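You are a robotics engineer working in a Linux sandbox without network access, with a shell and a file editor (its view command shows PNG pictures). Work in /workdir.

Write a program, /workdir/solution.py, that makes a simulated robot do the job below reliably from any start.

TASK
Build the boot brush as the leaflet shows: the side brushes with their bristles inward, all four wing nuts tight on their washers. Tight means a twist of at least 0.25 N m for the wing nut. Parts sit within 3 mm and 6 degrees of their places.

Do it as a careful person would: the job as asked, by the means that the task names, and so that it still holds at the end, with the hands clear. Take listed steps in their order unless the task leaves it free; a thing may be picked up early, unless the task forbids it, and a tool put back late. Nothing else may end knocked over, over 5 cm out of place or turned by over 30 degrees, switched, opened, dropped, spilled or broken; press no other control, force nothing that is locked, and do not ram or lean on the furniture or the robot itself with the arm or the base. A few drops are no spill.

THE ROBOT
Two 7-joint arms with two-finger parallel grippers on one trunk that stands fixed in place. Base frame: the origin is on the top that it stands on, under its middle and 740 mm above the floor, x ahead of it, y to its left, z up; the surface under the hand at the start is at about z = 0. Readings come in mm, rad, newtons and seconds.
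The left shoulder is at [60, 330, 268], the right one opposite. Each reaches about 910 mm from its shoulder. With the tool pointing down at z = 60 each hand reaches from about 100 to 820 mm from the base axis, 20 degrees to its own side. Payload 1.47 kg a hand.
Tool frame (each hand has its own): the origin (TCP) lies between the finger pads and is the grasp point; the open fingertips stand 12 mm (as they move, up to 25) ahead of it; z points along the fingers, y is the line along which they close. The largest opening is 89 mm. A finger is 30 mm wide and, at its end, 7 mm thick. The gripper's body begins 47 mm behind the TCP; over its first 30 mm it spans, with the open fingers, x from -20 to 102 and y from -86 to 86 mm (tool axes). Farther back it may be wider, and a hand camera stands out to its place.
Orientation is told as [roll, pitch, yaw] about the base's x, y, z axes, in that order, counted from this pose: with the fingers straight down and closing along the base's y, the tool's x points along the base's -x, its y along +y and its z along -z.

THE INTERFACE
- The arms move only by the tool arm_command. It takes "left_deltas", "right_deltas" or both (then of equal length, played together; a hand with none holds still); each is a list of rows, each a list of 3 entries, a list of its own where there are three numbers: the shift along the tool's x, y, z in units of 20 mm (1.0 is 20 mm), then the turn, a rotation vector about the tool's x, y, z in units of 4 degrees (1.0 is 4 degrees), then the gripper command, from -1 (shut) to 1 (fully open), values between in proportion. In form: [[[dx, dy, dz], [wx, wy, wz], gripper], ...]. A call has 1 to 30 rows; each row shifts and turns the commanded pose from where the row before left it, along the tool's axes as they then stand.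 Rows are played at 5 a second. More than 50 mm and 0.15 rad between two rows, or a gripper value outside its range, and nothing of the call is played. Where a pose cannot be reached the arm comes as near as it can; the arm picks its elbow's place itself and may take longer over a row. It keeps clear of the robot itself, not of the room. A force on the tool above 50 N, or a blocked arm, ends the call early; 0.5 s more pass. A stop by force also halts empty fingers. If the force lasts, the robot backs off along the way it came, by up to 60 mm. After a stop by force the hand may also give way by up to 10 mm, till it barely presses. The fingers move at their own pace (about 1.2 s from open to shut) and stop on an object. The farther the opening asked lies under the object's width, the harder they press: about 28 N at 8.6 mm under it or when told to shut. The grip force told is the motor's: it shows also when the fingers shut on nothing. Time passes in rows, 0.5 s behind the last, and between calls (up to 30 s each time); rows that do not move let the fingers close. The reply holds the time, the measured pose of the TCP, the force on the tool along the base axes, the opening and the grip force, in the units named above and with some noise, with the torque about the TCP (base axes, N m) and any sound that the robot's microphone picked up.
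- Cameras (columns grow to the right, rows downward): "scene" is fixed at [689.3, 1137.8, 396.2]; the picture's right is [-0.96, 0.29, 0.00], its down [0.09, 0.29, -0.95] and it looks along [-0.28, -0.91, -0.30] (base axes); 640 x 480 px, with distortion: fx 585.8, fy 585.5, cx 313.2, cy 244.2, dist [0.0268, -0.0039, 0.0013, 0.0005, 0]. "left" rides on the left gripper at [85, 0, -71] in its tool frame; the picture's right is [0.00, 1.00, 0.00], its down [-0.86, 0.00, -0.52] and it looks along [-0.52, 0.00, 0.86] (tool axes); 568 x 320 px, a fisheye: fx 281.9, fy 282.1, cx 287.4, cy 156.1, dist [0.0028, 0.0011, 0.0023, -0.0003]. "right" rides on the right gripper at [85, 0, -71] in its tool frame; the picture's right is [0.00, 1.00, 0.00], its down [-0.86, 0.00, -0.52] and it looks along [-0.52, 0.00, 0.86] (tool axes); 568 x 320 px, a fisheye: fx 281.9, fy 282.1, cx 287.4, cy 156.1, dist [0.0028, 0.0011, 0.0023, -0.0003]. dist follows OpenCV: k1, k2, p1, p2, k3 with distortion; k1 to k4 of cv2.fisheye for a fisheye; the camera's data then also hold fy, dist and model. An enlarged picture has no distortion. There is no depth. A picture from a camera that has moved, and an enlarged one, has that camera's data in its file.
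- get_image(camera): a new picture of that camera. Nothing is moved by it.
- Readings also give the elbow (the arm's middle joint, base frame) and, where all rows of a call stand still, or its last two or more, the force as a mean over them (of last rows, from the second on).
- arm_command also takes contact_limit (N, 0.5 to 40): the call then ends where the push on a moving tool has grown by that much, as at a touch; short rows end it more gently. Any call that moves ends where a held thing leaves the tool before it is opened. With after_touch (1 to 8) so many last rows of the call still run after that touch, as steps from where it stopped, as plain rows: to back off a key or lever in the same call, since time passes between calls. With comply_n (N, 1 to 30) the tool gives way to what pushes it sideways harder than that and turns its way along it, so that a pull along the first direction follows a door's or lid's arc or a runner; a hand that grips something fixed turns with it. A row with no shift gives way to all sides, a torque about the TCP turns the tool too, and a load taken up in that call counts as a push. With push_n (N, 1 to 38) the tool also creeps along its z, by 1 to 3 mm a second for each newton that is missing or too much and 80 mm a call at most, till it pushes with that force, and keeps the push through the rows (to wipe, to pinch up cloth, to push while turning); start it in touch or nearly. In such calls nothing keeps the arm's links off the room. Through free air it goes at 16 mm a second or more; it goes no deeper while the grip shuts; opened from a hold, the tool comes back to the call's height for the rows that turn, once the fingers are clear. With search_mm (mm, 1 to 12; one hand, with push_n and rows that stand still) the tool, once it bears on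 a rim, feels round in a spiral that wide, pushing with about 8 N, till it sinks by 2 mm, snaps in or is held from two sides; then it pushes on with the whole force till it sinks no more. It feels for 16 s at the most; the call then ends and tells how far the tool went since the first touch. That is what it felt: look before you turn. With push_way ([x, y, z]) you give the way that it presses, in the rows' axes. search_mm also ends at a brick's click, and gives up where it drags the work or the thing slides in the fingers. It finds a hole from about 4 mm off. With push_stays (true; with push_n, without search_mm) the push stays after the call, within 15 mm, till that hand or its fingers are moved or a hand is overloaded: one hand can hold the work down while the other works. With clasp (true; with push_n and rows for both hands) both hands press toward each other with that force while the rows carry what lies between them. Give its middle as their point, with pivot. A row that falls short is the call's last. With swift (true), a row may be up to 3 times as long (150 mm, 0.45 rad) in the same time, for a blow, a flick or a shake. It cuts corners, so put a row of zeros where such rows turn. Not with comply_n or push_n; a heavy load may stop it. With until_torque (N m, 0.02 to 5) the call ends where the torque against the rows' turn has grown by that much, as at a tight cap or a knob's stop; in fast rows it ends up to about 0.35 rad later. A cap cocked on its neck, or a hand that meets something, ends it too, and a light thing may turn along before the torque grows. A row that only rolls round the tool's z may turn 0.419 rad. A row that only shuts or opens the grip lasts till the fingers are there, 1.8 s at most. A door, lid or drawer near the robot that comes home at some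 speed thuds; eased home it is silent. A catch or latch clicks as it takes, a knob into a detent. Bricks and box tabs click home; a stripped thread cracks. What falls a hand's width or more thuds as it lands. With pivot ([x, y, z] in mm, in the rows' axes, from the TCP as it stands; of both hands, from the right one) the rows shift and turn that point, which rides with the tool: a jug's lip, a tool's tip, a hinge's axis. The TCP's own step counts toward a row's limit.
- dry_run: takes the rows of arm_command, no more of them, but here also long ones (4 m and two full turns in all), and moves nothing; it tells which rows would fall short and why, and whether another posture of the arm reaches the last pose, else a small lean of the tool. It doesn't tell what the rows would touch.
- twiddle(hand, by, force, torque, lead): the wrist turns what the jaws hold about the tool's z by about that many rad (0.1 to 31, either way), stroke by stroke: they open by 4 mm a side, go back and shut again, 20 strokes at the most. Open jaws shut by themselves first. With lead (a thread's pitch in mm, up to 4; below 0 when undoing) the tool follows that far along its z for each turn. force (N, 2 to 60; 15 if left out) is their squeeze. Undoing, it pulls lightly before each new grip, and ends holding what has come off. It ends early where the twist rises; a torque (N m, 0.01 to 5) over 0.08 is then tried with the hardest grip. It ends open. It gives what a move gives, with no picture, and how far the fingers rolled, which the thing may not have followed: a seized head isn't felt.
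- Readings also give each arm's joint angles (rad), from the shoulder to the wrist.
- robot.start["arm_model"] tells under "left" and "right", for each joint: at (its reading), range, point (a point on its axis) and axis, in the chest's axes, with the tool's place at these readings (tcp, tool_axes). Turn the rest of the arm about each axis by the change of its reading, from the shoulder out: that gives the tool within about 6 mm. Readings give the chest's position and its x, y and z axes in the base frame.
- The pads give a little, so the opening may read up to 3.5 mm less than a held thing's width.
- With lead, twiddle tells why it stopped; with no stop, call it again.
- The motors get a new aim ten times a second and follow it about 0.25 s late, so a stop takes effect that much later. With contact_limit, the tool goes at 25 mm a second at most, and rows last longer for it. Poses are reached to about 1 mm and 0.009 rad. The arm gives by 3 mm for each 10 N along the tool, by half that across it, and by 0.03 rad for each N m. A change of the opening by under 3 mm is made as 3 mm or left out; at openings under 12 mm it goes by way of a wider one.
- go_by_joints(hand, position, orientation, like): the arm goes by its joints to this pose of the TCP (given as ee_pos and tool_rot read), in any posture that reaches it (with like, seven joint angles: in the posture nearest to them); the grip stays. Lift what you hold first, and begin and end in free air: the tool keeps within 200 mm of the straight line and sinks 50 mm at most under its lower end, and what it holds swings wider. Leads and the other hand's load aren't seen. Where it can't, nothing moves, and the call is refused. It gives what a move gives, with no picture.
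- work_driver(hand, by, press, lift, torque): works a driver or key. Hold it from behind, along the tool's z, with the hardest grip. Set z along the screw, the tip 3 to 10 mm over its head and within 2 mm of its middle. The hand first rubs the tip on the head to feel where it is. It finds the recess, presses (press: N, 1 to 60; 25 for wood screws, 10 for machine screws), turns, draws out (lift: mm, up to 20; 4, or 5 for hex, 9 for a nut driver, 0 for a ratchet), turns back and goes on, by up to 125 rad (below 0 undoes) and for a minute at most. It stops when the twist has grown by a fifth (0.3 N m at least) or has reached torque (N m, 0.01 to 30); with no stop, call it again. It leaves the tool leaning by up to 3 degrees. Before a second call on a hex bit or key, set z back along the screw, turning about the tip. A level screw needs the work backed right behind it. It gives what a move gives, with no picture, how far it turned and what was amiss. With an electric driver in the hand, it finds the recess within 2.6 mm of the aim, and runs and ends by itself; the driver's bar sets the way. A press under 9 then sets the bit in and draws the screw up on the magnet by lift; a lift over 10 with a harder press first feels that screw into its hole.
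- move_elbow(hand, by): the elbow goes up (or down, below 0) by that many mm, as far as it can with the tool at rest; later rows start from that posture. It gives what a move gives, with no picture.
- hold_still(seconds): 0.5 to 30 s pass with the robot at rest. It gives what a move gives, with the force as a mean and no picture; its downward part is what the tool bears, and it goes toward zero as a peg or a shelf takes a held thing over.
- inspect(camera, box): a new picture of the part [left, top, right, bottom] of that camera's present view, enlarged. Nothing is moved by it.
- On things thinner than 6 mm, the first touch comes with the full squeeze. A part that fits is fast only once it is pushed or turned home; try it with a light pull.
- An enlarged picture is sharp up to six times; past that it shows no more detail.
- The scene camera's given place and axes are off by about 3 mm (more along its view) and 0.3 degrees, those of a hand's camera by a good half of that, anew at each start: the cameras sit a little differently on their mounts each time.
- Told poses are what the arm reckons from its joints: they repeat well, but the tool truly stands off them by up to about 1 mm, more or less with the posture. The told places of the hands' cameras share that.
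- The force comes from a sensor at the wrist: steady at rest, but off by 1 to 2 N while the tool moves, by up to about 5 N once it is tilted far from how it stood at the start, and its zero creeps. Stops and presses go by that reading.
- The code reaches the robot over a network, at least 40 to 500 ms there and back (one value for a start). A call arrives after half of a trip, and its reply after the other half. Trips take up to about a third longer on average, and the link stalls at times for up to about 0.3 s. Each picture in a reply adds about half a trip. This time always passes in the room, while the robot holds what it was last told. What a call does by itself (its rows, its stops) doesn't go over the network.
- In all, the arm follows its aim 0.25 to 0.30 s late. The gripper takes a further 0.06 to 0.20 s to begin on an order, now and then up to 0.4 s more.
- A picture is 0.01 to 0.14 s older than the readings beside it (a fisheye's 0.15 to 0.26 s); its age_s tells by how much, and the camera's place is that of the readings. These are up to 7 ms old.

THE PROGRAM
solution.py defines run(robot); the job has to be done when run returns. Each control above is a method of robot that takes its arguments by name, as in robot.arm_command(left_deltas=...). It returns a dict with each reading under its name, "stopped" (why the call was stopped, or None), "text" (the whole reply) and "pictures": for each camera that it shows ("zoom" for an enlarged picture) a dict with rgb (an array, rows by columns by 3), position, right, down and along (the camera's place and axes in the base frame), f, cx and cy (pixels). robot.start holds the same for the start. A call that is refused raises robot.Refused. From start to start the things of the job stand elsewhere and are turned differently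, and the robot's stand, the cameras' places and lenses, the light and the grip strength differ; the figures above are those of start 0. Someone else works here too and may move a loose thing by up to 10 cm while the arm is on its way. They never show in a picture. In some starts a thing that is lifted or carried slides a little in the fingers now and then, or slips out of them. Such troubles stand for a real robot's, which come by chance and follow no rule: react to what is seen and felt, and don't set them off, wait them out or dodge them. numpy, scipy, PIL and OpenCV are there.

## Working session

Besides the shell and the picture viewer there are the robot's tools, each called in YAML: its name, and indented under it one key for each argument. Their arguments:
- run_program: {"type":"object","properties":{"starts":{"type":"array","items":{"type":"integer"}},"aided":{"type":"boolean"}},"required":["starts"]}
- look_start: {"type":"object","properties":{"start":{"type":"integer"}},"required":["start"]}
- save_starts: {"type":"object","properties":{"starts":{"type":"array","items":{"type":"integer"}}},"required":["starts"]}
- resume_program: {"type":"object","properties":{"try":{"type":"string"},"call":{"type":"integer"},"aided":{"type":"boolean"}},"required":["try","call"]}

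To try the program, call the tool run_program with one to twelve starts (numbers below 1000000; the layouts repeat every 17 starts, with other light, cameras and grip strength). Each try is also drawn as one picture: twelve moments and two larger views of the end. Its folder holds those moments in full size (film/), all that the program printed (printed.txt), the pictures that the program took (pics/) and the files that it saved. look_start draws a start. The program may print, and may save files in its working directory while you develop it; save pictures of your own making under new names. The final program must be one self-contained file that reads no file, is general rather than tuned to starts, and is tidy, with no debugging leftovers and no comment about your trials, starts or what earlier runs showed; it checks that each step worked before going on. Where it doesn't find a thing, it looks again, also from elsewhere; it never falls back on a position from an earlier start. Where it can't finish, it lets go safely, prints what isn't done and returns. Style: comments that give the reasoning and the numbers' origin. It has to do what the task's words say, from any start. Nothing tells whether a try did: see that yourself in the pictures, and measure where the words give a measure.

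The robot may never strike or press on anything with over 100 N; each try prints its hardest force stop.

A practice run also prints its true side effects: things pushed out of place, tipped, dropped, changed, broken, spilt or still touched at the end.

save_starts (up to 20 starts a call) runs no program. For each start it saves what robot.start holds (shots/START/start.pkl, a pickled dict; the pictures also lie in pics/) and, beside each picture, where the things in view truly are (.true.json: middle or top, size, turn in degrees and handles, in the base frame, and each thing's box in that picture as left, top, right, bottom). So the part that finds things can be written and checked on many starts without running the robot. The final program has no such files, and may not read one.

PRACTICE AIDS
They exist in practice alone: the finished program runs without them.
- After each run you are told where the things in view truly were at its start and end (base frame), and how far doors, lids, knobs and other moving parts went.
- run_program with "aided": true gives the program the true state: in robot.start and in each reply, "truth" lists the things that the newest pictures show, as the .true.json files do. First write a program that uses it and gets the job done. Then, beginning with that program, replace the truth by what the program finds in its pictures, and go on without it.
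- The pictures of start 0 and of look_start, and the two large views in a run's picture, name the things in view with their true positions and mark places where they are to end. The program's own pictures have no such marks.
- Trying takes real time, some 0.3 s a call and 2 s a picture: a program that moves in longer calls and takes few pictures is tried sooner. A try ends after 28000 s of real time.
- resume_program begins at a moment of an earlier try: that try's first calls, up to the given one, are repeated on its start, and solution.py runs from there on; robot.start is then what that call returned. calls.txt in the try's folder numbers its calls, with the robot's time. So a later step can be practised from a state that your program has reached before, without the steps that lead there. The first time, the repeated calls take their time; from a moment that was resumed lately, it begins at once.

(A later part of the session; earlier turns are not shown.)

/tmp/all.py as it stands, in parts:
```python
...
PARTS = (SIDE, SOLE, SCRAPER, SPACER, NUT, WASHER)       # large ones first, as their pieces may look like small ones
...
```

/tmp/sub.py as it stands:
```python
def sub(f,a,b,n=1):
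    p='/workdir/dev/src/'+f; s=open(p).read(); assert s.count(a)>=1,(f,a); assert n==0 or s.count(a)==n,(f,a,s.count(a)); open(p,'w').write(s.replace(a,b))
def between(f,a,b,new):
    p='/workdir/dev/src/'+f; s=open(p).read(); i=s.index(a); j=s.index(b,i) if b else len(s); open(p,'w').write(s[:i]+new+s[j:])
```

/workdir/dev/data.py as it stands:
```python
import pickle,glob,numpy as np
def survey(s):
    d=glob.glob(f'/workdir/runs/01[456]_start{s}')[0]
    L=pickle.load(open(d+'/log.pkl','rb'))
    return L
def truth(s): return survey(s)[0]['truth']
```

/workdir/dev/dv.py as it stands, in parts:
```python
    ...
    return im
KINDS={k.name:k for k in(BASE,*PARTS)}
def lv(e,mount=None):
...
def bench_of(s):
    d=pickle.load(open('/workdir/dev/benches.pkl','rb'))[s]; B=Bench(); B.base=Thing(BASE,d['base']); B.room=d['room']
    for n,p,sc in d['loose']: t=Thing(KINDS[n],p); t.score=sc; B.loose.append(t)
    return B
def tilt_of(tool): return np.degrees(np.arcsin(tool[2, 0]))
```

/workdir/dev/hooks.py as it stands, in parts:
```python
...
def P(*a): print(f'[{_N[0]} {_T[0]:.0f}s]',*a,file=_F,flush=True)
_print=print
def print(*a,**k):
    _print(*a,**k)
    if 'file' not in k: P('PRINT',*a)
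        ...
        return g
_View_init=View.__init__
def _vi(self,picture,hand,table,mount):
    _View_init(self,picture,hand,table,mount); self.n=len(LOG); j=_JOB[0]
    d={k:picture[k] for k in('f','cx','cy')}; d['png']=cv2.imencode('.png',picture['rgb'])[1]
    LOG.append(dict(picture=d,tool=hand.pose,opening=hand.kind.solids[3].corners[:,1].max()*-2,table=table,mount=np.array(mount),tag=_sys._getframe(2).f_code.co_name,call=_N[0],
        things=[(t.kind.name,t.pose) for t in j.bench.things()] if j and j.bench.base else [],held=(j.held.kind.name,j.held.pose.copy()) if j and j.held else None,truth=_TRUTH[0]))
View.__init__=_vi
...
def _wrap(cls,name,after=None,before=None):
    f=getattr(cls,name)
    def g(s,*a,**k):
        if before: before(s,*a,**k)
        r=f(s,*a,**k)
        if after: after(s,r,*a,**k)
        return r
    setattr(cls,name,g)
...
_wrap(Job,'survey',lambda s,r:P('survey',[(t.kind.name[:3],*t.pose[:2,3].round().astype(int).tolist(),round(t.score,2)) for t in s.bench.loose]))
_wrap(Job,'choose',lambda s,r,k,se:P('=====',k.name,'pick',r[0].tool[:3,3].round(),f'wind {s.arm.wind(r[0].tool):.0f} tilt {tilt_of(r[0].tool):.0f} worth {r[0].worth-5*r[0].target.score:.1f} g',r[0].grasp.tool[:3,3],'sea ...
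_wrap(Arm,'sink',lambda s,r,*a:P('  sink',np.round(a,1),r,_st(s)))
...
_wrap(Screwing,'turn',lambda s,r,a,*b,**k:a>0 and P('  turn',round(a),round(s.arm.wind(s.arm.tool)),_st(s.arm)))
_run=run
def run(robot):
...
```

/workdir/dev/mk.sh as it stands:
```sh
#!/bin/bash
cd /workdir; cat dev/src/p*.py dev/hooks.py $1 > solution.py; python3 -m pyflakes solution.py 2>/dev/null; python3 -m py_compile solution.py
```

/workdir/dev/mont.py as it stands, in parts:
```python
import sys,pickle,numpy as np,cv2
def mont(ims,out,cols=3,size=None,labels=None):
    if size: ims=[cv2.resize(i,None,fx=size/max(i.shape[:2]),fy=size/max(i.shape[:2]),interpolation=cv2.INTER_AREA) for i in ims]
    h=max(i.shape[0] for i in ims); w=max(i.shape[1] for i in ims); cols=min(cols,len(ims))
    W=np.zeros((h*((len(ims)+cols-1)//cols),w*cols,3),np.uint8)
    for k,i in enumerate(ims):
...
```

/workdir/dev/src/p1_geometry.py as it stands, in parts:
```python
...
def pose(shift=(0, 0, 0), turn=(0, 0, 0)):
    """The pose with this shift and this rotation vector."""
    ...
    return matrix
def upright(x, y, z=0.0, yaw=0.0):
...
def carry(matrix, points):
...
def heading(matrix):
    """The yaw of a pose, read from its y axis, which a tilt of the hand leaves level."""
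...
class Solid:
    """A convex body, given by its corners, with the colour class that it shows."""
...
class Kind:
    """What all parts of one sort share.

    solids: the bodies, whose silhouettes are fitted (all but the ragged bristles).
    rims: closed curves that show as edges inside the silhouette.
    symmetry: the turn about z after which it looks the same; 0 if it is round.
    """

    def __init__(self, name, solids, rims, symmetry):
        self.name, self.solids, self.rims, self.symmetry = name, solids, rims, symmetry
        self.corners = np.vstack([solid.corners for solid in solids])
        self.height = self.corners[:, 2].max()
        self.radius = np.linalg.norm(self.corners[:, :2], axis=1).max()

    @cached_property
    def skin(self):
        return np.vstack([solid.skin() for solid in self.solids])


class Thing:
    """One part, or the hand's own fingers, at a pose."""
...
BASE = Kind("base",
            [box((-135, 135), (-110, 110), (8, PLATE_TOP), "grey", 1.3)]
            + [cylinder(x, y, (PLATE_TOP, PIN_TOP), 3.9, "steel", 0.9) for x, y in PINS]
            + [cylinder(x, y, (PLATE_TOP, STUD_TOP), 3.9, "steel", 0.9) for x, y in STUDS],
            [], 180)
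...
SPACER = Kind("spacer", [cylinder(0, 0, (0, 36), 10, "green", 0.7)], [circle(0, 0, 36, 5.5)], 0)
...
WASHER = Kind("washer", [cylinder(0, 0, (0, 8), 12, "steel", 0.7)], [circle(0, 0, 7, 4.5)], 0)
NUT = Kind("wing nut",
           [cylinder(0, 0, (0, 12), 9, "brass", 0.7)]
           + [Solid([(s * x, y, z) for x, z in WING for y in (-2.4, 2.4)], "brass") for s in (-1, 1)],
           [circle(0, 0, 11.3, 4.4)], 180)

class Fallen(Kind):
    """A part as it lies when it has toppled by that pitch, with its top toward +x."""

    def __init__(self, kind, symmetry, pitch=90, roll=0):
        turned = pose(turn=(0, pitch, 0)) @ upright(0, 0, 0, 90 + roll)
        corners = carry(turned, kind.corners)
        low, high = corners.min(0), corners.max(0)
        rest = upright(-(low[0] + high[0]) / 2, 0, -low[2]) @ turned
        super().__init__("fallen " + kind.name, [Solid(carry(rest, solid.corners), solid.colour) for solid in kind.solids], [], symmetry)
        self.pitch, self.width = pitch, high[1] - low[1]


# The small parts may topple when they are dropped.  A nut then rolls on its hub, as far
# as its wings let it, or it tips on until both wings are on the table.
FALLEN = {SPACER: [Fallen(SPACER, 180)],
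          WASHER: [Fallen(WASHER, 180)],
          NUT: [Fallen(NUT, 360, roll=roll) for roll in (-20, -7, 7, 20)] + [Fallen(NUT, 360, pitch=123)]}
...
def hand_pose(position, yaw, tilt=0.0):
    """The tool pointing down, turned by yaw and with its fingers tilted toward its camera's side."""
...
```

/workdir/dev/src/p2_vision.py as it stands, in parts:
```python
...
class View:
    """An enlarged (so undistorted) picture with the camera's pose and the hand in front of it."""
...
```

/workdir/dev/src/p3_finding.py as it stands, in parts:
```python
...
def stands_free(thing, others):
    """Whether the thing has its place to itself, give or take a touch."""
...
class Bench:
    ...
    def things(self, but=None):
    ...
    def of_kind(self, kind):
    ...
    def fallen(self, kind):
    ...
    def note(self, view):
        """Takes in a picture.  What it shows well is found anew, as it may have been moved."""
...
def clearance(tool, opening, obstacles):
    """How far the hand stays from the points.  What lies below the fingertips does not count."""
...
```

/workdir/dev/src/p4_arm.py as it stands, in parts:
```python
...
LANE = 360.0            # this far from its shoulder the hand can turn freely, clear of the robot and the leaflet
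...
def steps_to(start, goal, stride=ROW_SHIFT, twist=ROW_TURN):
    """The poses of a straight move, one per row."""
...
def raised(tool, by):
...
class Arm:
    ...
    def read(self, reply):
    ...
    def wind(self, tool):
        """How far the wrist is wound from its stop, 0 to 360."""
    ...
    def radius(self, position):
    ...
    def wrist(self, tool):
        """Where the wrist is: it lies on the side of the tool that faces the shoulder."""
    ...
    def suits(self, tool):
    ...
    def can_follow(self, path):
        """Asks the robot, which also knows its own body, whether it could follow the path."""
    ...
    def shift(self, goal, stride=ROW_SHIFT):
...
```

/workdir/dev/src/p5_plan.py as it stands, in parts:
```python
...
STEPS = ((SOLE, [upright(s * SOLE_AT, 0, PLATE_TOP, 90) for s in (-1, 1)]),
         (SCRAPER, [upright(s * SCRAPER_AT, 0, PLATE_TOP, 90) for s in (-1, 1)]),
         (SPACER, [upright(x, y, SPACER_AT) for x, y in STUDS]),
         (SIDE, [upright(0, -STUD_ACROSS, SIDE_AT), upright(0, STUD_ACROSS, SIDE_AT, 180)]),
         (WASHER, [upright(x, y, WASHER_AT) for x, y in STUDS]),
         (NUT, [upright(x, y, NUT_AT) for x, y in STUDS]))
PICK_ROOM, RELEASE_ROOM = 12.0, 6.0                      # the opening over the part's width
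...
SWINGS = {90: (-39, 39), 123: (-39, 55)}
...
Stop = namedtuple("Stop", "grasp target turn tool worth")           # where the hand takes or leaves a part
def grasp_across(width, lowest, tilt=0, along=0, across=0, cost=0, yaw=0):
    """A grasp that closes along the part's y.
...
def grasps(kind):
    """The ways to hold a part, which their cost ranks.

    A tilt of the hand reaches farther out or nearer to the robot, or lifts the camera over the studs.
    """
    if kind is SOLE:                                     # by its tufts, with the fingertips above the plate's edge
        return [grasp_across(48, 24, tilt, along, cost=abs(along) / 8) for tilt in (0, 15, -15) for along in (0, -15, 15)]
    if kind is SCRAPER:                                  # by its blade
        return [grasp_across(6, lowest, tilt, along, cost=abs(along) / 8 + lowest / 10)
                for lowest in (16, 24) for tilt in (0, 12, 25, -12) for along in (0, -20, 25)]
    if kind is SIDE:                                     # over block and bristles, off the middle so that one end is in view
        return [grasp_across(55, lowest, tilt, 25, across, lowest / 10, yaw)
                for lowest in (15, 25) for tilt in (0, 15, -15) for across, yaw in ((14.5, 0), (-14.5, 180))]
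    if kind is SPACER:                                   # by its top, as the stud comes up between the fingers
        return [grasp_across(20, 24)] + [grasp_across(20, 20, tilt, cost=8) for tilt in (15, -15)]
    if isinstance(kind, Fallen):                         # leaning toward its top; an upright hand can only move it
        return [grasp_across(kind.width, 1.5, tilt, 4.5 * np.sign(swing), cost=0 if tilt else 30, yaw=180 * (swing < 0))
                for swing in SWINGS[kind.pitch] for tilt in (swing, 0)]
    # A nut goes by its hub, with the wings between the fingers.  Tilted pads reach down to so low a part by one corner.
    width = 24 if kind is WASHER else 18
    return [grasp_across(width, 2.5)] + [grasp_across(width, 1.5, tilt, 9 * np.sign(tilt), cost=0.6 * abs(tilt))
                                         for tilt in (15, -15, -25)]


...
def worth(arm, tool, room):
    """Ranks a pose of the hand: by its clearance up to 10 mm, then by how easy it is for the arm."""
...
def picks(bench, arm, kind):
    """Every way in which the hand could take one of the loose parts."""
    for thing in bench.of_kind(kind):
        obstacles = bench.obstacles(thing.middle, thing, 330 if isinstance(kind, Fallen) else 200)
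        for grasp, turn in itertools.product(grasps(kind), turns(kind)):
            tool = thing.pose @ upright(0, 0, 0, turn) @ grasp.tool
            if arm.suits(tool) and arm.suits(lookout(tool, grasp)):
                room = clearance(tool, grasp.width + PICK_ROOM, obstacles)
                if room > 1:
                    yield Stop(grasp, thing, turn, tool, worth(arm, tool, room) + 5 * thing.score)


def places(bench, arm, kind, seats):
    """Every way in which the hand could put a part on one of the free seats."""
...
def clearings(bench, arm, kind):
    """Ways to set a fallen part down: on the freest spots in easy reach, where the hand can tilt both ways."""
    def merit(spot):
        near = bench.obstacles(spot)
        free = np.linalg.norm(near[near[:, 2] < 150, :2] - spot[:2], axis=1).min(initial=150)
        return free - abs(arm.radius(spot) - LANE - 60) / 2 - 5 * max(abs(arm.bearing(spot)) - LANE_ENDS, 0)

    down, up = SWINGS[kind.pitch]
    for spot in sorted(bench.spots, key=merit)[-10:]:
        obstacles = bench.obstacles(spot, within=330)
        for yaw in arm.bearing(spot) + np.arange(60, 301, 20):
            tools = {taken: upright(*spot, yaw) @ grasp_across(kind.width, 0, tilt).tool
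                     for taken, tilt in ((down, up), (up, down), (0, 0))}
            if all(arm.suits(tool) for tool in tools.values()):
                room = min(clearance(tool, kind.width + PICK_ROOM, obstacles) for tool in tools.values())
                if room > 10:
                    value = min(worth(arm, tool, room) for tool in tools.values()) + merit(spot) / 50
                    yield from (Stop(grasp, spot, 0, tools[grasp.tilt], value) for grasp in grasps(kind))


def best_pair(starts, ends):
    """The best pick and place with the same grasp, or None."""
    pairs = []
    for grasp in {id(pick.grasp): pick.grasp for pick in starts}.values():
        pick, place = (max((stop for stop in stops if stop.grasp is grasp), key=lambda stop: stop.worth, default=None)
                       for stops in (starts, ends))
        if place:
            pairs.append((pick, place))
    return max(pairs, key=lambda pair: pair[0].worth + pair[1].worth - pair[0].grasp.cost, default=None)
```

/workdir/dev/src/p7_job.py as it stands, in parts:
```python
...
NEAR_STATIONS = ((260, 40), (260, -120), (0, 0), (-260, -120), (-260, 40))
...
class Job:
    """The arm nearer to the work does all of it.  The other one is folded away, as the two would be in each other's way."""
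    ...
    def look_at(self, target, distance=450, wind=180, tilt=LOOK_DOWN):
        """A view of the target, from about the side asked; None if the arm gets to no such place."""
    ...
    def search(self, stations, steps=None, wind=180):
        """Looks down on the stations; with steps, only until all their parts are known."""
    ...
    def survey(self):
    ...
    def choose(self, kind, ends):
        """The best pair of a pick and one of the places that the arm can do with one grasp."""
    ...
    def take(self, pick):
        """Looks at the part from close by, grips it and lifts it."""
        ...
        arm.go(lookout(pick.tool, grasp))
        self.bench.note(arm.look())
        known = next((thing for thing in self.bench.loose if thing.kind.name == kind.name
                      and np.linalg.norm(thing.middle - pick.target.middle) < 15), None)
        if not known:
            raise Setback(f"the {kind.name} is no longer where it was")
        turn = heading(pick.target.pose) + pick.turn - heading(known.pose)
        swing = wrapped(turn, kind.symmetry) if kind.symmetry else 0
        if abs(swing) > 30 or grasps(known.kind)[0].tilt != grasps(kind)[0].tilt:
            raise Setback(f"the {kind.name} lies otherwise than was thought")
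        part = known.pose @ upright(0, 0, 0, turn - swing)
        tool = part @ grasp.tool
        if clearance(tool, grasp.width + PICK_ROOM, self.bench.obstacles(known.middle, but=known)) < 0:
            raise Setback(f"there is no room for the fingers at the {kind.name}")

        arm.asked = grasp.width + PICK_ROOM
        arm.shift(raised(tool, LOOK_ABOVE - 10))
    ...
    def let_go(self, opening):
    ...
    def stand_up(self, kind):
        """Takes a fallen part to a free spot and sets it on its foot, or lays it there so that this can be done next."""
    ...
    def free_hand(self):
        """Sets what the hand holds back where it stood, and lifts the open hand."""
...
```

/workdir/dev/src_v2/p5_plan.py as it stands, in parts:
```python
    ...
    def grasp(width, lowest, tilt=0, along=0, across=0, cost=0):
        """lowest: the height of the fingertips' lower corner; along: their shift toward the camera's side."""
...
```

```bash
cd /workdir; python3 - <<'E'
exec(open('/tmp/sub.py').read())
sub('p1_geometry.py','''    symmetry: the turn about z after which it looks the same; 0 if it is round.
    """

    def __init__(self, name, solids, rims, symmetry):
        self.name, self.solids, self.rims, self.symmetry = name, solids, rims, symmetry
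''','''    symmetry: the turn about z after which it looks the same; 0 if it is round.
    pitch: how far it has toppled; 0 if it stands.
    """

    def __init__(self, name, solids, rims, symmetry, pitch=0):
        self.name, self.solids, self.rims, self.symmetry, self.pitch = name, solids, rims, symmetry, pitch
''')
between('p1_geometry.py','class Fallen','# The small parts may','''def toppled(kind, symmetry, pitch=90, roll=0):
    """The kind as it lies when it has fallen over, with its top toward +x."""
    turned = pose(turn=(0, pitch, 0)) @ upright(0, 0, 0, 90 + roll)
    corners = carry(turned, kind.corners)
    low, high = corners.min(0), corners.max(0)
    rest = upright(-(low[0] + high[0]) / 2, 0, -low[2]) @ turned
    solids = [Solid(carry(rest, solid.corners), solid.colour) for solid in kind.solids]
    return Kind("fallen " + kind.name, solids, [], symmetry, pitch)


''')
sub('p1_geometry.py','Fallen(','toppled(',0)
sub('p1_geometry.py','''        self.height = self.corners[:, 2].max()
''','''        self.width, self.height = np.ptp(self.corners[:, 1]), self.corners[:, 2].max()
''')
sub('p5_plan.py','    if isinstance(kind, Fallen):                         #','    if kind.pitch:                                       #')
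sub('p5_plan.py','330 if isinstance(kind, Fallen) else 200','330 if kind.pitch else 200')
sub('p7_job.py','if isinstance(kind, Fallen) else','if kind.pitch else')
sub('p7_job.py',' or grasps(known.kind)[0].tilt != grasps(kind)[0].tilt:',' or known.kind.pitch != kind.pitch:')
E
cat dev/mkbench.py
```

```text
exec(open('/workdir/dev/dv.py').read())
C=pickle.load(open('dev/cal.pkl','rb')); out={}
for s in range(17):
    L=survey(s); B=Bench(); VV=[]
    for h,idx in(('left',(6,4,2)),('right',(16,14,12))):
        tab,mount,bp=C[s][h]; B.base=Thing(BASE,bp)
        for i in idx: v=mkview(L[i],tab,mount); VV.append(v); B.note(v)
    B.map_room(VV)
    out[s]=dict(base=B.base.pose,loose=[(t.kind.name,t.pose,t.score) for t in B.loose],room=B.room)
    print(s,len(B.loose),flush=True)
pickle.dump(out,open('dev/benches.pkl','wb'))
```

```bash
cd /workdir; export OMP_NUM_THREADS=1 OPENBLAS_NUM_THREADS=1; nproc; sed -i 's/room=B.room)/room=B.room,spots=B.spots)/' dev/mkbench.py; sed -i "s/B.room=d\['room'\]/B.room=d['room']; B.spots=d['spots']/" dev/dv.py; python3 dev/mkbench.py | tr '\n' ';'; for r in 'range(0,4)' 'range(4,8)' 'range(8,12)' 'range(12,17)'; do python3 dev/tplan.py "$r" > "/tmp/tp_$r.txt" & done; wait; cat /tmp/tp_*.txt | sed 's/ | \(sol\|scr\)[^|]* 10\/\(10\|[6-9]\)\b//g' | cut -c1-420
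```

```text
1
0 18;1 18;2 17;3 18;4 18;5 18;6 18;7 18;8 18;9 18;10 18;11 18;12 17;13 18;14 18;15 18;16 18;0 11s sol r290 t-0 x0 z47 w191/157 10/10 | scr r217 t12 x5 z43 w31/139 9/10 | was r175 t-15 x2 z30 w182/205 10/10
1 11s sol r293 t-0 x0 z47 w190/156 10/10 | was r220 t0 x0 z28 w185/205 5/10
2 11s sol r285 t0 x0 z47 w177/146 10/10 | was r178 t-15 x2 z30 w181/154 10/10
3 9s sol r285 t-0 x0 z47 w179/157 10/10 | was r155 t-15 x2 z30 w187/205 6/10
12 10s sol r456 t-0 x0 z47 w129/150 10/10 | was r163 t-15 x2 z30 w176/156 8/10
13 11s sol r462 t-0 x0 z47 w133/154 10/10 | was r165 t-15 x2 z30 w178/201 9/10
14 13s sol r423 t0 x0 z47 w116/152 10/10 | was r209 t0 x0 z28 w186/158 1/10
15 10s sol r243 t-0 x0 z47 w191/156 10/10 | was r160 t-15 x2 z30 w181/203 7/10 | win r392 t-0 x0 z28 w123/325 5/6
16 4s sol r449 t-0 x0 z47 w130/156 10/10 | was r205 t0 x0 z28 w175/205 -0/10
4 9s sol r278 t-0 x0 z47 w185/159 10/10 | was r134 t-25 x-2 z31 w175/206 10/10
5 9s sol r238 t-0 x0 z47 w184/149 10/10 | was r207 t-0 x0 z28 w185/156 0/10
6 10s sol r281 t-0 x0 z47 w191/159 10/10 | was r209 t0 x0 z28 w184/204 1/10
7 11s sol r257 t-0 x0 z47 w195/155 10/10
8 11s sol r276 t-0 x0 z47 w178/157 10/10 | was r163 t-15 x2 z30 w180/204 8/10
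9 10s sol r453 t-0 x0 z47 w131/157 10/10 | sol r189 t-15 x-6 z50 w182/147 3/7 | was r166 t-15 x2 z30 w177/204 9/10
10 11s sol r279 t-0 x0 z47 w183/163 10/10 | scr r245 t12 x5 z43 w27/143 9/10 | spa r399 t0 x0 z49 w145/224 4/3 | was r180 t-15 x2 z30 w173/209 10/10 | win r373 t-0 x0 z28 w118/325 7/6
11 8s sol r462 t-0 x0 z47 w118/155 10/10 | sol r231 t-0 x0 z47 w192/144 9/7 | was r129 t-25 x-2 z31 w181/202 10/10 | win r704 t15 x-2 z30 w247/168 9/8
```

```bash
cd /workdir; cat > dev/tfall.py <<'E'
exec(open('/workdir/dev/dv.py').read())
import time
from collections import Counter
class FA(Arm):
    def __init__(s): s.side='left'; s.lane=LANE; s.shoulder=np.array([60,330,268.])
arm=FA(); rng=np.random.default_rng(1); C=Counter()
for s in eval(sys.argv[1]):
    B=bench_of(s); t0=time.time(); out=[]
    for kind,seats in STEPS:
        if kind in FALLEN:
            for fk in FALLEN[kind][-2:]:
                ends=list(clearings(B,arm,fk))
                for t in B.of_kind(kind):
                    B.loose.remove(t)
                    for _ in range(3):
                        f=Thing(fk,upright(*t.pose[:2,3]+rng.normal(size=2)*12,0,rng.uniform(0,360)))
                        if not stands_free(f,B.things()): continue
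                        B.loose.append(f); pr=best_pair(list(picks(B,arm,fk)),ends); B.loose.remove(f)
                        C[fk.name,fk.pitch,pr and pr[0].grasp.tilt]+=1
                        if not pr: out.append(f'!{fk.name[7:10]} r{arm.radius(f.pose[:3,3]):.0f}')
                    B.loose.append(t)
                e=max(ends,key=lambda e:e.worth,default=None); out.append(f'[{len(ends)} {e and e.target[:2].round()} w{e and round(arm.wind(e.tool))}]')
        B.loose=[t for t in B.loose if t.kind is not kind]; B.built+=[Thing(kind,x) for x in seats]
    print(s,len(B.spots),f'{time.time()-t0:.0f}s',*out,flush=True)
print(sorted(C.items(),key=str))
E
python3 dev/tfall.py 'range(17)'
```

```text
0 126 13s !spa r570 [396 [346. 609.] w159] [388 [346. 609.] w159] !win r650 [436 [386. 609.] w159] [268 [386. 609.] w118]
1 114 14s !spa r580 !spa r533 [380 [426. 570.] w159] [368 [426. 570.] w159] !win r637 [408 [426. 570.] w159] [252 [426. 570.] w118]
2 124 17s !spa r553 [192 [365. 597.] w159] [164 [365. 597.] w159] !win r635 !win r639 [276 [405. 597.] w159] !win r622 !win r630 [100 [405. 597.] w263]
3 127 14s !spa r538 [408 [347. 610.] w159] [400 [347. 610.] w159] [400 [387. 610.] w159] [248 [387. 610.] w118]
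4 128 12s !spa r385 [444 [403. 566.] w159] !was r138 !was r113 [440 [403. 566.] w159] [480 [403. 566.] w159] [296 [403. 566.] w118]
5 133 17s !spa r545 !spa r359 [312 [409. 587.] w159] [296 [409. 587.] w159] [396 [409. 587.] w159] [164 [409. 587.] w263]
6 135 17s !spa r587 [176 [353. 595.] w159] !was r378 [152 [353. 595.] w159] [212 [393. 595.] w159] !win r622 [44 [393. 555.] w263]
7 142 16s !spa r543 !spa r437 [252 [362. 547.] w201] [240 [362. 547.] w201] [320 [402. 587.] w159] [144 [402. 587.] w263]
8 128 15s !spa r565 !spa r393 !spa r392 [288 [410. 595.] w159] !was r168 [280 [410. 595.] w159] [368 [410. 595.] w159] [124 [450. 595.] w242]
9 127 13s !spa r319 [420 [372. 619.] w159] [408 [372. 619.] w159] !win r304 [460 [372. 619.] w159] [272 [372. 619.] w118]
10 117 17s !spa r412 !spa r400 !spa r398 [204 [362. 593.] w159] [196 [362. 593.] w159] !win r665 !win r393 !win r395 !win r387 [256 [402. 593.] w159] [56 [402. 553.] w263]
11 145 16s [332 [294. 582.] w138] !was r353 [320 [294. 582.] w138] !win r707 [348 [414. 582.] w159] !win r716 !win r712 !win r684 [168 [414. 582.] w118]
12 130 17s !spa r557 !spa r568 [332 [334. 589.] w159] [328 [334. 589.] w159] !win r405 [400 [374. 589.] w159] [200 [374. 589.] w118]
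13 141 16s !spa r545 [312 [403. 588.] w159] [300 [403. 588.] w159] !win r646 [368 [403. 588.] w159] !win r632 !win r390 [156 [403. 588.] w263]
14 129 15s !spa r561 !spa r308 !spa r304 !spa r327 [184 [362. 557.] w159] [152 [362. 557.] w159] !win r665 [268 [402. 597.] w159] !win r629 [112 [402. 597.] w263]
15 146 14s !spa r512 !spa r461 !spa r407 [172 [376. 599.] w159] [164 [376. 599.] w159] [264 [376. 559.] w159] !win r416 [84 [376. 559.] w117]
16 120 13s !spa r531 !spa r523 [444 [346. 610.] w159] [440 [346. 610.] w159] [456 [386. 610.] w159] [284 [386. 610.] w118]
[(('fallen spacer', 90, -39), 36), (('fallen spacer', 90, 0), 41), (('fallen spacer', 90, 39), 91), (('fallen spacer', 90, None), 30), (('fallen washer', 90, -39), 136), (('fallen washer', 90, 0), 2), (('fallen washer', 90, 39), 61), (('fallen washer', 90, None), 5), (('fallen wing nut', 123, -39), 119), (('fallen wing nut', 123, 0), 73), (('fallen wing nut', 123, 55), 2), (('fallen wing nut', 123, None), 10), (('fallen wing nut', 90, -39), 50), (('fallen wing nut', 90, 0), 49), (('fallen wing nut', 90, 39), 92), (('fallen wing nut', 90, None), 13)]
```

```bash
cd /workdir; python3 - <<'E'
exec(open('/tmp/sub.py').read())
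sub('p5_plan.py','''    if kind.pitch:                                       # leaning toward its top; an upright hand can only move it
        return [grasp_across(kind.width, 1.5, tilt, 4.5 * np.sign(swing), cost=0 if tilt else 30, yaw=180 * (swing < 0))
                for swing in SWINGS[kind.pitch] for tilt in (swing, 0)]
''','''    if kind.pitch:                                       # the first two lean toward its top; the others can only move it
        return ([grasp_across(kind.width, 1.5, tilt, 4.5 * np.sign(tilt), yaw=180 * (tilt < 0)) for tilt in SWINGS[kind.pitch]]
                + [grasp_across(np.ptp(kind.corners[:, 0]) if yaw % 180 else kind.width, 1.5, tilt, along, cost=30 + yaw % 180 / 20, yaw=yaw)
                   for yaw in (0, 90, 180, 270) for tilt, along in ((0, 0), (0, 9), (0, -9), (20, 6), (-20, -6))])
''')
between('p5_plan.py','    down, up = SWINGS[kind.pitch]','def best_pair','''    def fits(tool):
        return arm.suits(tool) and clearance(tool, kind.width + PICK_ROOM, obstacles) > 10

    swinging, moving = grasps(kind)[:2], grasps(kind)[2:]
    for spot in sorted(bench.spots, key=merit)[-8:]:
        obstacles = bench.obstacles(spot, within=330)
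        for yaw, (grasp, other) in itertools.product(range(0, 360, 20), (swinging, swinging[::-1])):
            where = upright(*spot, yaw)
            taken, swung = where @ grasp.tool, where @ upright(0, 0, 0, 180) @ other.tool
            if fits(taken) and fits(swung):
                value = min(worth(arm, taken, 10), worth(arm, swung, 10)) + merit(spot) / 50
                yield Stop(grasp, spot, yaw, swung, value)
                yield from (Stop(way, spot, yaw, where @ way.tool, value + worth(arm, where @ way.tool, 0))
                            for way in moving if arm.suits(where @ way.tool))


''')
sub('p5_plan.py','on the freest spots in easy reach, where the hand can tilt both ways."""','on the freest spots in easy reach, where the hand can swing it upright."""')
E
export OMP_NUM_THREADS=1; sed -i 's/C\[fk.name,fk.pitch,pr and pr\[0\].grasp.tilt\]/C[fk.name[7:],fk.pitch,pr and (pr[0].grasp.tilt if pr[0].grasp.cost<20 else "move")]/' dev/tfall.py; python3 dev/tfall.py 'range(17)' | sed 's/\[[0-9]* \[[^]]*\] w[0-9]*\]//g'
```

```text
0 126 29s    
1 114 29s !spa r533    
2 124 31s    
3 127 31s    
4 128 27s    
5 133 31s    
6 135 28s    
7 142 27s    
8 128 30s !spa r392    
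9 127 29s    
10 117 32s !spa r400 !spa r398    
11 145 30s    
12 130 34s    
13 141 34s    
14 129 30s !spa r561    
15 146 28s    
16 120 24s !spa r531    
[(('spacer', 90, 'move'), 65), (('spacer', 90, -39), 36), (('spacer', 90, 39), 91), (('spacer', 90, None), 6), (('washer', 90, 'move'), 7), (('washer', 90, -39), 136), (('washer', 90, 39), 61), (('wing nut', 123, 'move'), 83), (('wing nut', 123, -39), 119), (('wing nut', 123, 55), 2), (('wing nut', 90, 'move'), 62), (('wing nut', 90, -39), 50), (('wing nut', 90, 39), 92)]
```

```bash
cd /workdir; python3 - <<'E'
s=open('dev/hooks.py').read()
s=s.replace("""g',r[0].grasp.tool[:3,3],'seat',r[1].target[:2,3],f""","""g',r[0].grasp.tool[:3,3],r[0].grasp.cost,k.pitch,'seat',r[1].target[:2,3] if r[1].target.ndim>1 else r[1].target,f""")
s=s.replace("things=[(t.kind.name,t.pose) for t in j.bench.things()]","things=[(_kn(t.kind),t.pose) for t in j.bench.things()]").replace("held=(j.held.kind.name,","held=(_kn(j.held.kind),")
s=s.replace("_View_init=View.__init__","def _kn(k): return k.name+(str(sum(FALLEN.values(),[]).index(k)) if k.pitch else '')\n_View_init=View.__init__")
s=s.replace("_run=run","_wrap(Bench,'note',lambda s,r,v:s.upset and P(f'  note #{v.n}',[(_kn(t.kind)[:18],*t.pose[:2,3].round().astype(int).tolist(),round(t.score,2)) for t in s.loose if t.kind.pitch or t.score<.6]))\n_run=run")
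open('dev/hooks.py','w').write(s)
s=open('dev/dv.py').read().replace("KINDS={k.name:k for k in(BASE,*PARTS)}","KINDS={k.name:k for k in(BASE,*PARTS)}|{k.name+str(i):k for i,k in enumerate(sum(FALLEN.values(),[]))}"); open('dev/dv.py','w').write(s)
E
cat > dev/x_fall.py <<'E'
def _b(s):
    s.survey(); a=s.arm; B=s.bench; rng=np.random.default_rng(int(abs(a.tool[0,3])*10)); out=[]
    seats=dict(STEPS)
    for kind in (SPACER,NUT,SPACER,NUT,WASHER,NUT):
        try:
            pick,place=s.choose(kind,places(B,a,kind,seats[kind])); s.take(pick)
            spot=s.taken_from[:3,3]; n=len(B.of_kind(kind))+1
            for t in (70 if kind is WASHER else rng.choice([45,60]),45,-35,30):
                g=hand_pose(a.aim[:3,3]*(1,1,0)+(0,0,rng.uniform(50,80)),heading(a.aim),t)
                if clearance(g,50,B.obstacles(spot,within=330))>5 and a.wrist(g)[2]>150 and a.can_follow(steps_to(a.aim,raised(g,50))+[g]): break
            else: g=a.aim
            a.shift(raised(g,50)); a.shift(g,10); s.let_go(50); B.upset=True; res=[kind.name,round(tilt_of(g))]
            v=s.look_at(spot,330); v and B.note(v)
            for _ in range(4):
                s.search(NEAR_STATIONS,[(kind,[0]*n)])
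                f=B.fallen(kind); res.append([_kn(t.kind)[7:] for t in f] or len(B.of_kind(kind))-n)
                if not f: break
                try: s.stand_up(f[0].kind)
                except Setback as e: res.append(str(e)); s.free_hand()
            _print(res); P('RESULT',res)
        except Setback as e: _print(kind.name,e); s.free_hand()
Job.build=_b
E
dev/mk.sh dev/x_fall.py
```

```text
(no output)
```

run_program:
  starts: [1,7,11,12]

```text
start 1: the program ran to its end; ended at 486 s after 271 calls; force stops 0; side effects: none; picture: runs/029_start1/film.png
truly, at the start (base frame, mm): boot brush base middle [407.0, 230.0, 66.0], turned -135.0 degrees; sole brush middle [471.0, 441.0, 22.0], turned -131.0 degrees; mud scraper middle [558.0, 473.0, 20.0], turned -133.0 degrees; side brush middle [706.0, 322.0, 25.0], turned 51.0 degrees; sole brush middle [247.0, 106.0, 22.0], turned -131.0 degrees; mud scraper middle [189.0, 68.0, 20.0], turned -139.0 degrees; side brush middle [303.0, -79.0, 25.0], turned 48.0 degrees; green spacer middle [606.0, 211.0, 18.0], turned -127.0 degrees; thick washer middle [589.0, 574.0, 4.0], turned -113.0 degrees; green spacer middle [533.0, 343.0, 18.0], turned -123.0 degrees; thick washer middle [609.0, 502.0, 4.0], turned -117.0 degrees; green spacer middle [313.0, 34.0, 18.0], turned -146.0 degrees; thick washer middle [99.0, 114.0, 4.0], turned -155.0 degrees; green spacer middle [248.0, -17.0, 18.0], turned -131.0 degrees; thick washer middle [130.0, 58.0, 4.0], turned -146.0 degrees; wing nut middle [685.0, 491.0, 11.0], turned -153.0 degrees
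truly, at the end (base frame, mm): 
['spacer', 45, ['spacer0'], ['spacer0'], 0]
['wing nut', 45, 0]
['spacer', -35, 0]
['wing nut', 45, ['wing nut4'], 0]
['washer', 45, 0]
['wing nut', 45, 0]
Not done: 2 x sole brush to fit, 2 x scraper to fit, 4 x spacer to fit, 2 x side brush to fit, 4 x washer to fit, 4 x wing nut to fit, 4 x wing nut to tighten.

start 7: the program ran to its end; ended at 469 s after 223 calls; force stops 0; side effects: none; picture: runs/029_start7/film.png
truly, at the start (base frame, mm): boot brush base middle [382.0, 247.0, 66.0], turned -135.0 degrees; sole brush middle [517.0, 390.0, 22.0], turned -146.0 degrees; mud scraper middle [543.0, 475.0, 20.0], turned -130.0 degrees; side brush middle [673.0, 306.0, 25.0], turned 47.0 degrees; sole brush middle [223.0, 131.0, 22.0], turned -126.0 degrees; mud scraper middle [159.0, 80.0, 20.0], turned -137.0 degrees; side brush middle [337.0, -38.0, 25.0], turned 44.0 degrees; green spacer middle [592.0, 318.0, 18.0], turned -127.0 degrees; thick washer middle [497.0, 571.0, 4.0], turned -121.0 degrees; green spacer middle [638.0, 382.0, 18.0], turned -144.0 degrees; thick washer middle [613.0, 520.0, 4.0], turned -141.0 degrees; green spacer middle [433.0, 97.0, 18.0], turned -150.0 degrees; thick washer middle [79.0, 86.0, 4.0], turned -129.0 degrees; green spacer middle [267.0, 32.0, 18.0], turned -132.0 degrees; thick washer middle [188.0, -11.0, 4.0], turned -140.0 degrees; wing nut middle [675.0, 460.0, 11.0], turned -142.0 degrees
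truly, at the end (base frame, mm): boot brush base middle [382.0, 247.0, 66.0], turned -135.0 degrees; sole brush middle [517.0, 390.0, 22.0], turned -146.0 degrees; mud scraper middle [543.0, 475.0, 20.0], turned -130.0 degrees; side brush middle [673.0, 306.0, 25.0], turned 47.0 degrees; sole brush middle [223.0, 131.0, 22.0], turned -126.0 degrees; mud scraper middle [159.0, 80.0, 20.0], turned -137.0 degrees; side brush middle [337.0, -38.0, 25.0], turned 44.0 degrees; green spacer middle [629.0, 350.0, 10.0], turned 151.0 degrees; thick washer middle [599.0, 625.0, 4.0], turned -66.0 degrees; green spacer middle [638.0, 382.0, 18.0], turned -144.0 degrees; thick washer middle [613.0, 520.0, 4.0], turned -141.0 degrees; green spacer middle [433.0, 97.0, 18.0], turned -150.0 degrees; thick washer middle [79.0, 86.0, 4.0], turned -129.0 degrees; green spacer middle [286.0, 11.0, 18.0], turned -124.0 degrees; thick washer middle [188.0, -11.0, 4.0], turned -140.0 degrees; wing nut middle [736.0, 506.0, 11.0], turned -144.0 degrees
['spacer', 45, 0]
['wing nut', 60, ['wing nut6'], ['wing nut2'], 'the fallen wing nut is no longer where it was', 0]
['spacer', 45, 0]
['wing nut', 45, 0]
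['washer', 45, 1]
['wing nut', 60, 0]
Not done: 2 x sole brush to fit, 2 x scraper to fit, 4 x spacer to fit, 2 x side brush to fit, 4 x washer to fit, 4 x wing nut to fit, 4 x wing nut to tighten.

start 11: the program ran to its end; ended at 565 s after 492 calls; force stops 0; side effects: none; picture: runs/029_start11/film.png
truly, at the start (base frame, mm): boot brush base middle [394.0, 241.0, 66.0], turned -136.0 degrees; sole brush middle [517.0, 392.0, 22.0], turned -144.0 degrees; mud scraper middle [554.0, 466.0, 20.0], turned -140.0 degrees; side brush middle [634.0, 219.0, 25.0], turned 48.0 degrees; sole brush middle [196.0, 142.0, 22.0], turned -132.0 degrees; mud scraper middle [146.0, 100.0, 20.0], turned -137.0 degrees; side brush middle [388.0, -27.0, 25.0], turned 39.0 degrees; green spacer middle [597.0, 321.0, 18.0], turned -153.0 degrees; thick washer middle [542.0, 575.0, 4.0], turned -141.0 degrees; green spacer middle [643.0, 387.0, 18.0], turned -143.0 degrees; thick washer middle [461.0, 517.0, 4.0], turned -127.0 degrees; green spacer middle [321.0, 35.0, 18.0], turned -132.0 degrees; thick washer middle [122.0, 217.0, 4.0], turned -124.0 degrees; green spacer middle [282.0, -12.0, 18.0], turned -106.0 degrees; thick washer middle [128.0, 0.0, 4.0], turned -138.0 degrees; wing nut middle [728.0, 366.0, 11.0], turned -134.0 degrees
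truly, at the end (base frame, mm): boot brush base middle [394.0, 241.0, 66.0], turned -136.0 degrees; sole brush middle [517.0, 392.0, 22.0], turned -144.0 degrees; mud scraper middle [554.0, 466.0, 20.0], turned -140.0 degrees; side brush middle [634.0, 219.0, 25.0], turned 48.0 degrees; sole brush middle [196.0, 142.0, 22.0], turned -132.0 degrees; mud scraper middle [146.0, 100.0, 20.0], turned -137.0 degrees; side brush middle [388.0, -27.0, 25.0], turned 39.0 degrees; green spacer middle [677.0, 355.0, 18.0], turned -151.0 degrees; thick washer middle [542.0, 575.0, 4.0], turned -141.0 degrees; green spacer middle [674.0, 385.0, 18.0], turned -149.0 degrees; thick washer middle [461.0, 517.0, 4.0], turned -127.0 degrees; green spacer middle [321.0, 35.0, 18.0], turned -132.0 degrees; thick washer middle [122.0, 217.0, 4.0], turned -124.0 degrees; green spacer middle [282.0, -12.0, 18.0], turned -106.0 degrees; thick washer middle [62.0, 8.0, 11.0], turned -4.0 degrees; wing nut middle [728.0, 366.0, 11.0], turned -134.0 degrees
['spacer', 45, 0]
['wing nut', 45, 0]
spacer the fingers did not close on the spacer
['wing nut', 45, ['wing nut3'], ['wing nut2'], ['wing nut3'], 'the left arm fell short of its aim', ['wing nut2'], 'the fingers did not close on the fallen wing nut']
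['washer', -35, -1]
wing nut no wing nut is in sight and in reach
Stopped: the left arm fell short of its aim.
Not done: 2 x sole brush to fit, 2 x scraper to fit, 4 x spacer to fit, 2 x side brush to fit, 4 x washer to fit, 4 x wing nut to fit, 4 x wing nut to tighten.

start 12: the program ran to its end; ended at 472 s after 259 calls; force stops 0; side effects: none; picture: runs/029_start12/film.png
truly, at the start (base frame, mm): boot brush base middle [395.0, 249.0, 66.0], turned -139.0 degrees; sole brush middle [507.0, 423.0, 22.0], turned -130.0 degrees; mud scraper middle [586.0, 449.0, 20.0], turned -136.0 degrees; side brush middle [690.0, 314.0, 25.0], turned 45.0 degrees; sole brush middle [194.0, 167.0, 22.0], turned -139.0 degrees; mud scraper middle [184.0, 62.0, 20.0], turned -137.0 degrees; side brush middle [372.0, -86.0, 25.0], turned 72.0 degrees; green spacer middle [595.0, 202.0, 18.0], turned -101.0 degrees; thick washer middle [494.0, 554.0, 4.0], turned -116.0 degrees; green spacer middle [607.0, 341.0, 18.0], turned -115.0 degrees; thick washer middle [625.0, 509.0, 4.0], turned -146.0 degrees; green spacer middle [284.0, 73.0, 18.0], turned -162.0 degrees; thick washer middle [70.0, 165.0, 4.0], turned -105.0 degrees; green spacer middle [319.0, 42.0, 18.0], turned -107.0 degrees; thick washer middle [102.0, 20.0, 4.0], turned -138.0 degrees; wing nut middle [691.0, 467.0, 11.0], turned -145.0 degrees
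truly, at the end (base frame, mm): boot brush base middle [395.0, 249.0, 66.0], turned -139.0 degrees; sole brush middle [507.0, 423.0, 22.0], turned -130.0 degrees; mud scraper middle [586.0, 449.0, 20.0], turned -136.0 degrees; side brush middle [690.0, 314.0, 25.0], turned 45.0 degrees; sole brush middle [194.0, 167.0, 22.0], turned -139.0 degrees; mud scraper middle [184.0, 62.0, 20.0], turned -137.0 degrees; side brush middle [372.0, -86.0, 25.0], turned 72.0 degrees; green spacer middle [595.0, 201.0, 18.0], turned -95.0 degrees; thick washer middle [494.0, 554.0, 4.0], turned -116.0 degrees; green spacer middle [292.0, 510.0, 18.0], turned -146.0 degrees; thick washer middle [406.0, 504.0, 4.0], turned -158.0 degrees; green spacer middle [284.0, 73.0, 18.0], turned -162.0 degrees; thick washer middle [70.0, 165.0, 4.0], turned -105.0 degrees; green spacer middle [319.0, 42.0, 18.0], turned -107.0 degrees; thick washer middle [102.0, 20.0, 4.0], turned -138.0 degrees; wing nut middle [724.0, 490.0, 11.0], turned -141.0 degrees
['spacer', 0, 0]
['wing nut', 45, 0]
['spacer', 45, ['spacer0'], 0]
['wing nut', 60, ['wing nut2'], 'the fingers did not close on the fallen wing nut', ['wing nut2'], 'the fallen wing nut is no longer where it was', 0]
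['washer', 45, ['washer1'], 0]
['wing nut', 45, 0]
Not done: 2 x sole brush to fit, 2 x scraper to fit, 4 x spacer to fit, 2 x side brush to fit, 4 x washer to fit, 4 x wing nut to fit, 4 x wing nut to tighten.
```

```bash
cd /workdir; for s in 7 12; do echo "--- $s"; grep "=====\|note\|RESULT\|taken\|sink\|stop" runs/029_start$s/trace.txt | grep -v "sink.*False" | sed 's/ e \[.*\] F/ F/; s/ T \[.*\] op/ op/; s/ J \[.*//; s/fallen //g; s/stopped in row//' | cut -c1-190 | head -$([ $s = 7 ] && echo 32 || echo 60) | tail -$([ $s = 7 ] && echo 32 || echo 34); done
```

```text
--- 7
[41 88s] ===== spacer pick [592. 319.  49.] wind 179 tilt 0 worth 10.0 g [ 0.   0.  49.3] 0.0 0 seat [-95. -92.] wind 169 worth 2.7
[53 118s]   taken [-1.09 -0.42 49.7 ] at [591.5 319.  109.4] F [ 0.6 -0.2 -0.1] op 20.1
[62 134s]   note #13 [('wing nut', 118, -24, 0.52), ('spacer', 623, 340, 0.59)]
[62 134s] RESULT ['spacer', 45, 0]
[65 134s] ===== wing nut pick [675. 462.  28.] wind 209 tilt -0 worth 10.0 g [ 0.   0.  27.8] 0.0 0 seat [ 95. -92.] wind 325 worth 7.2
[68 147s]   note #14 [('wing nut', 118, -24, 0.52), ('spacer', 623, 340, 0.59)]
[77 165s]   taken [-0.43 -0.34 27.3 ] at [674.1 460.6  88. ] F [ 0.3  0.4 -0.3] op 18.0
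[86 184s]   note #16 [('wing nut', 118, -24, 0.52), ('spacer', 623, 340, 0.59), ('wing nut6', 737, 279, 0.82)]
[89 184s] ===== wing nut pick [740. 271.  26.] wind 115 tilt -0 worth 5.8 g [ 9.   -0.   25.83] 30.0 123 seat [322.06 546.56  -0.  ] wind 219 worth 12.2
[92 201s]   note #17 [('wing nut', 118, -24, 0.52), ('wing nut2', 735, 510, 0.66), ('wing nut6', 737, 279, 0.82)]
[100 219s]   taken [-8.73 -0.   25.8 ] at [739.9 271.9  86.5] F [ 0.4  0.4 -0.2] op 39.7
[105 240s]    stop:  12 (left hand): the force on the tool changed by as muc []
[105 240s]   sink [14  3  1] True at [322.2 555.2  26. ] F [0.2 1.  0.8] op 39.7
[111 250s]   note #18 [('wing nut', 118, -24, 0.52), ('wing nut2', 735, 510, 0.66)]
[114 250s] ===== wing nut pick [737. 501.  26.] wind 265 tilt 0 worth 8.3 g [-9.   0.  25.9] 30.0 90 seat [402.06 506.56  -0.  ] wind 91 worth 10.8
[117 266s]   note #19 [('wing nut', 118, -24, 0.52)]
[121 273s] RESULT ['wing nut', 60, ['wing nut6'], ['wing nut2'], 'the wing nut is no longer where it was', 0]
[124 273s] ===== spacer pick [268.  32.  49.] wind 185 tilt 0 worth 10.0 g [ 0.   0.  49.3] 0.0 0 seat [-95. -92.] wind 169 worth 2.7
[128 288s]   note #20 [('wing nut', 242, -28, 0.59)]
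[137 306s]   taken [-1.22 -0.46 49.4 ] at [267.8  32.4 109.3] F [ 0.2  0.1 -0.2] op 19.5
[146 321s]   note #22 [('wing nut', 117, -24, 0.58)]
[146 321s] RESULT ['spacer', 45, 0]
[149 321s] ===== wing nut pick [320. 545.  28.] wind 130 tilt 0 worth 10.0 g [ 0.   0.  27.8] 0.0 0 seat [ 95. -92.] wind 325 worth 7.2
[152 334s]   note #23 [('wing nut', 117, -24, 0.58)]
[159 349s]   taken [ 0.12 -0.41 27.3 ] at [319.8 545.5  87.1] F [ 0.2  0.3 -0.5] op 18.0
[168 365s]   note #25 [('wing nut', 117, -24, 0.58)]
[168 365s] RESULT ['wing nut', 45, 0]
[171 365s] ===== washer pick [498. 572.  28.] wind 181 tilt 0 worth 10.0 g [ 0.    0.   27.75] 0.0 0 seat [-95. -92.] wind 184 worth 10.0
[174 376s]   note #26 [('wing nut', 117, -24, 0.58), ('washer1', 611, 523, 0.67)]
[183 394s]   taken [-0.25 -0.28 27.4 ] at [496.1 570.9  87.2] F [ 0.2  0.6 -0.2] op 23.6
[193 409s]   note #28 [('wing nut', 117, -24, 0.58), ('wing nut', 346, 542, 0.58)]
[193 409s] RESULT ['washer', 45, 1]
--- 12
[100 180s]   taken [-0.85  0.3  49.8 ] at [605.5 340.8 109.7] F [ 0.2  0.  -0.2] op 20.0
[109 194s]   note #19 [('spacer0', 612, 337, 0.97)]
[112 194s] ===== spacer pick [601. 335.  31.] wind 189 tilt 39 worth 4.0 g [11.42  0.   30.6 ] 4.875 90 seat [293.6  508.65   0.  ] wind 124 worth 11.7
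[115 206s]   note #20 [('spacer0', 611, 337, 0.93)]
[123 221s]   taken [-10.48   0.    31.06] at [599.2 334.3  89.9] F [ 0.9 -1.4 -3.5] op 20.0
[127 237s]    stop:  7 (left hand): the force on the tool changed by as much []
[127 237s]   sink [14  3  1] True at [305.2 504.8  36.7] F [ 0.3 -1.8  2.5] op 20.0
[133 247s]   note #21 []
[133 247s] RESULT ['spacer', 45, ['spacer0'], 0]
[136 247s] ===== wing nut pick [179. -76.  28.] wind 130 tilt 0 worth 10.0 g [ 0.   0.  27.8] 0.0 0 seat [ 95. -92.] wind 325 worth 7.0
[139 258s]   note #22 []
[148 273s]   taken [-0.17  0.32 27.8 ] at [180.9 -74.7  87.8] F [ 0.1 -0.4 -0.5] op 17.9
[157 286s]   note #24 [('wing nut2', 128, -89, 0.77)]
[160 286s] ===== wing nut pick [126. -78.  30.] wind 186 tilt 39 worth 10.0 g [10.86  0.   29.9 ] 4.875 90 seat [413.6  508.65   0.  ] wind 193 worth 11.0
[163 298s]   note #25 [('wing nut2', 128, -88, 0.9)]
[179 319s] ===== wing nut pick [130. -97.  26.] wind 184 tilt 0 worth 4.0 g [-9.   0.  25.9] 30.0 90 seat [413.6  508.65   0.  ] wind 193 worth 11.0
[182 332s]   note #26 []
[186 338s] RESULT ['wing nut', 60, ['wing nut2'], 'the fingers did not close on the wing nut', ['wing nut2'], 'the wing nut is no longer where it was', 0]
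[189 338s] ===== washer pick [624. 511.  28.] wind 177 tilt -0 worth 10.0 g [ 0.    0.   27.75] 0.0 0 seat [-95. -92.] wind 179 worth 10.0
[192 349s]   note #27 []
[201 363s]   taken [-0.23  0.37 28.1 ] at [623.4 507.5  88.2] F [ 0.3 -0.1 -0.1] op 23.9
[210 377s]   note #29 [('washer1', 638, 504, 0.95)]
[213 377s] ===== washer pick [627. 502.  31.] wind 170 tilt 39 worth 2.6 g [11.39  0.   30.56] 4.875 90 seat [413.6  508.65   0.  ] wind 193 worth 11.0
[216 389s]   note #30 [('washer1', 638, 503, 0.95)]
[224 403s]   taken [-10.37   0.    31.17] at [626.3 501.7  90.5] F [ 1.1 -1.2 -3.5] op 23.9
[228 420s]    stop:  14 (left hand): the force on the tool changed by as muc []
[228 420s]   sink [14  3  1] True at [420.7 516.1  28.5] F [-0.6  1.1  1.8] op 23.9
[234 430s]   note #31 []
[234 430s] RESULT ['washer', 45, ['washer1'], 0]
[237 430s] ===== wing nut pick [236. -36.  28.] wind 136 tilt 0 worth 10.0 g [ 0.   0.  27.8] 0.0 0 seat [ 95. -92.] wind 325 worth 7.0
[240 440s]   note #32 []
[249 455s]   taken [-1.86  0.43 27.5 ] at [236.3 -36.7  87.5] F [ 0.1  0.  -0.4] op 17.9
[258 467s]   note #34 []
[258 467s] RESULT ['wing nut', 45, 0]
```

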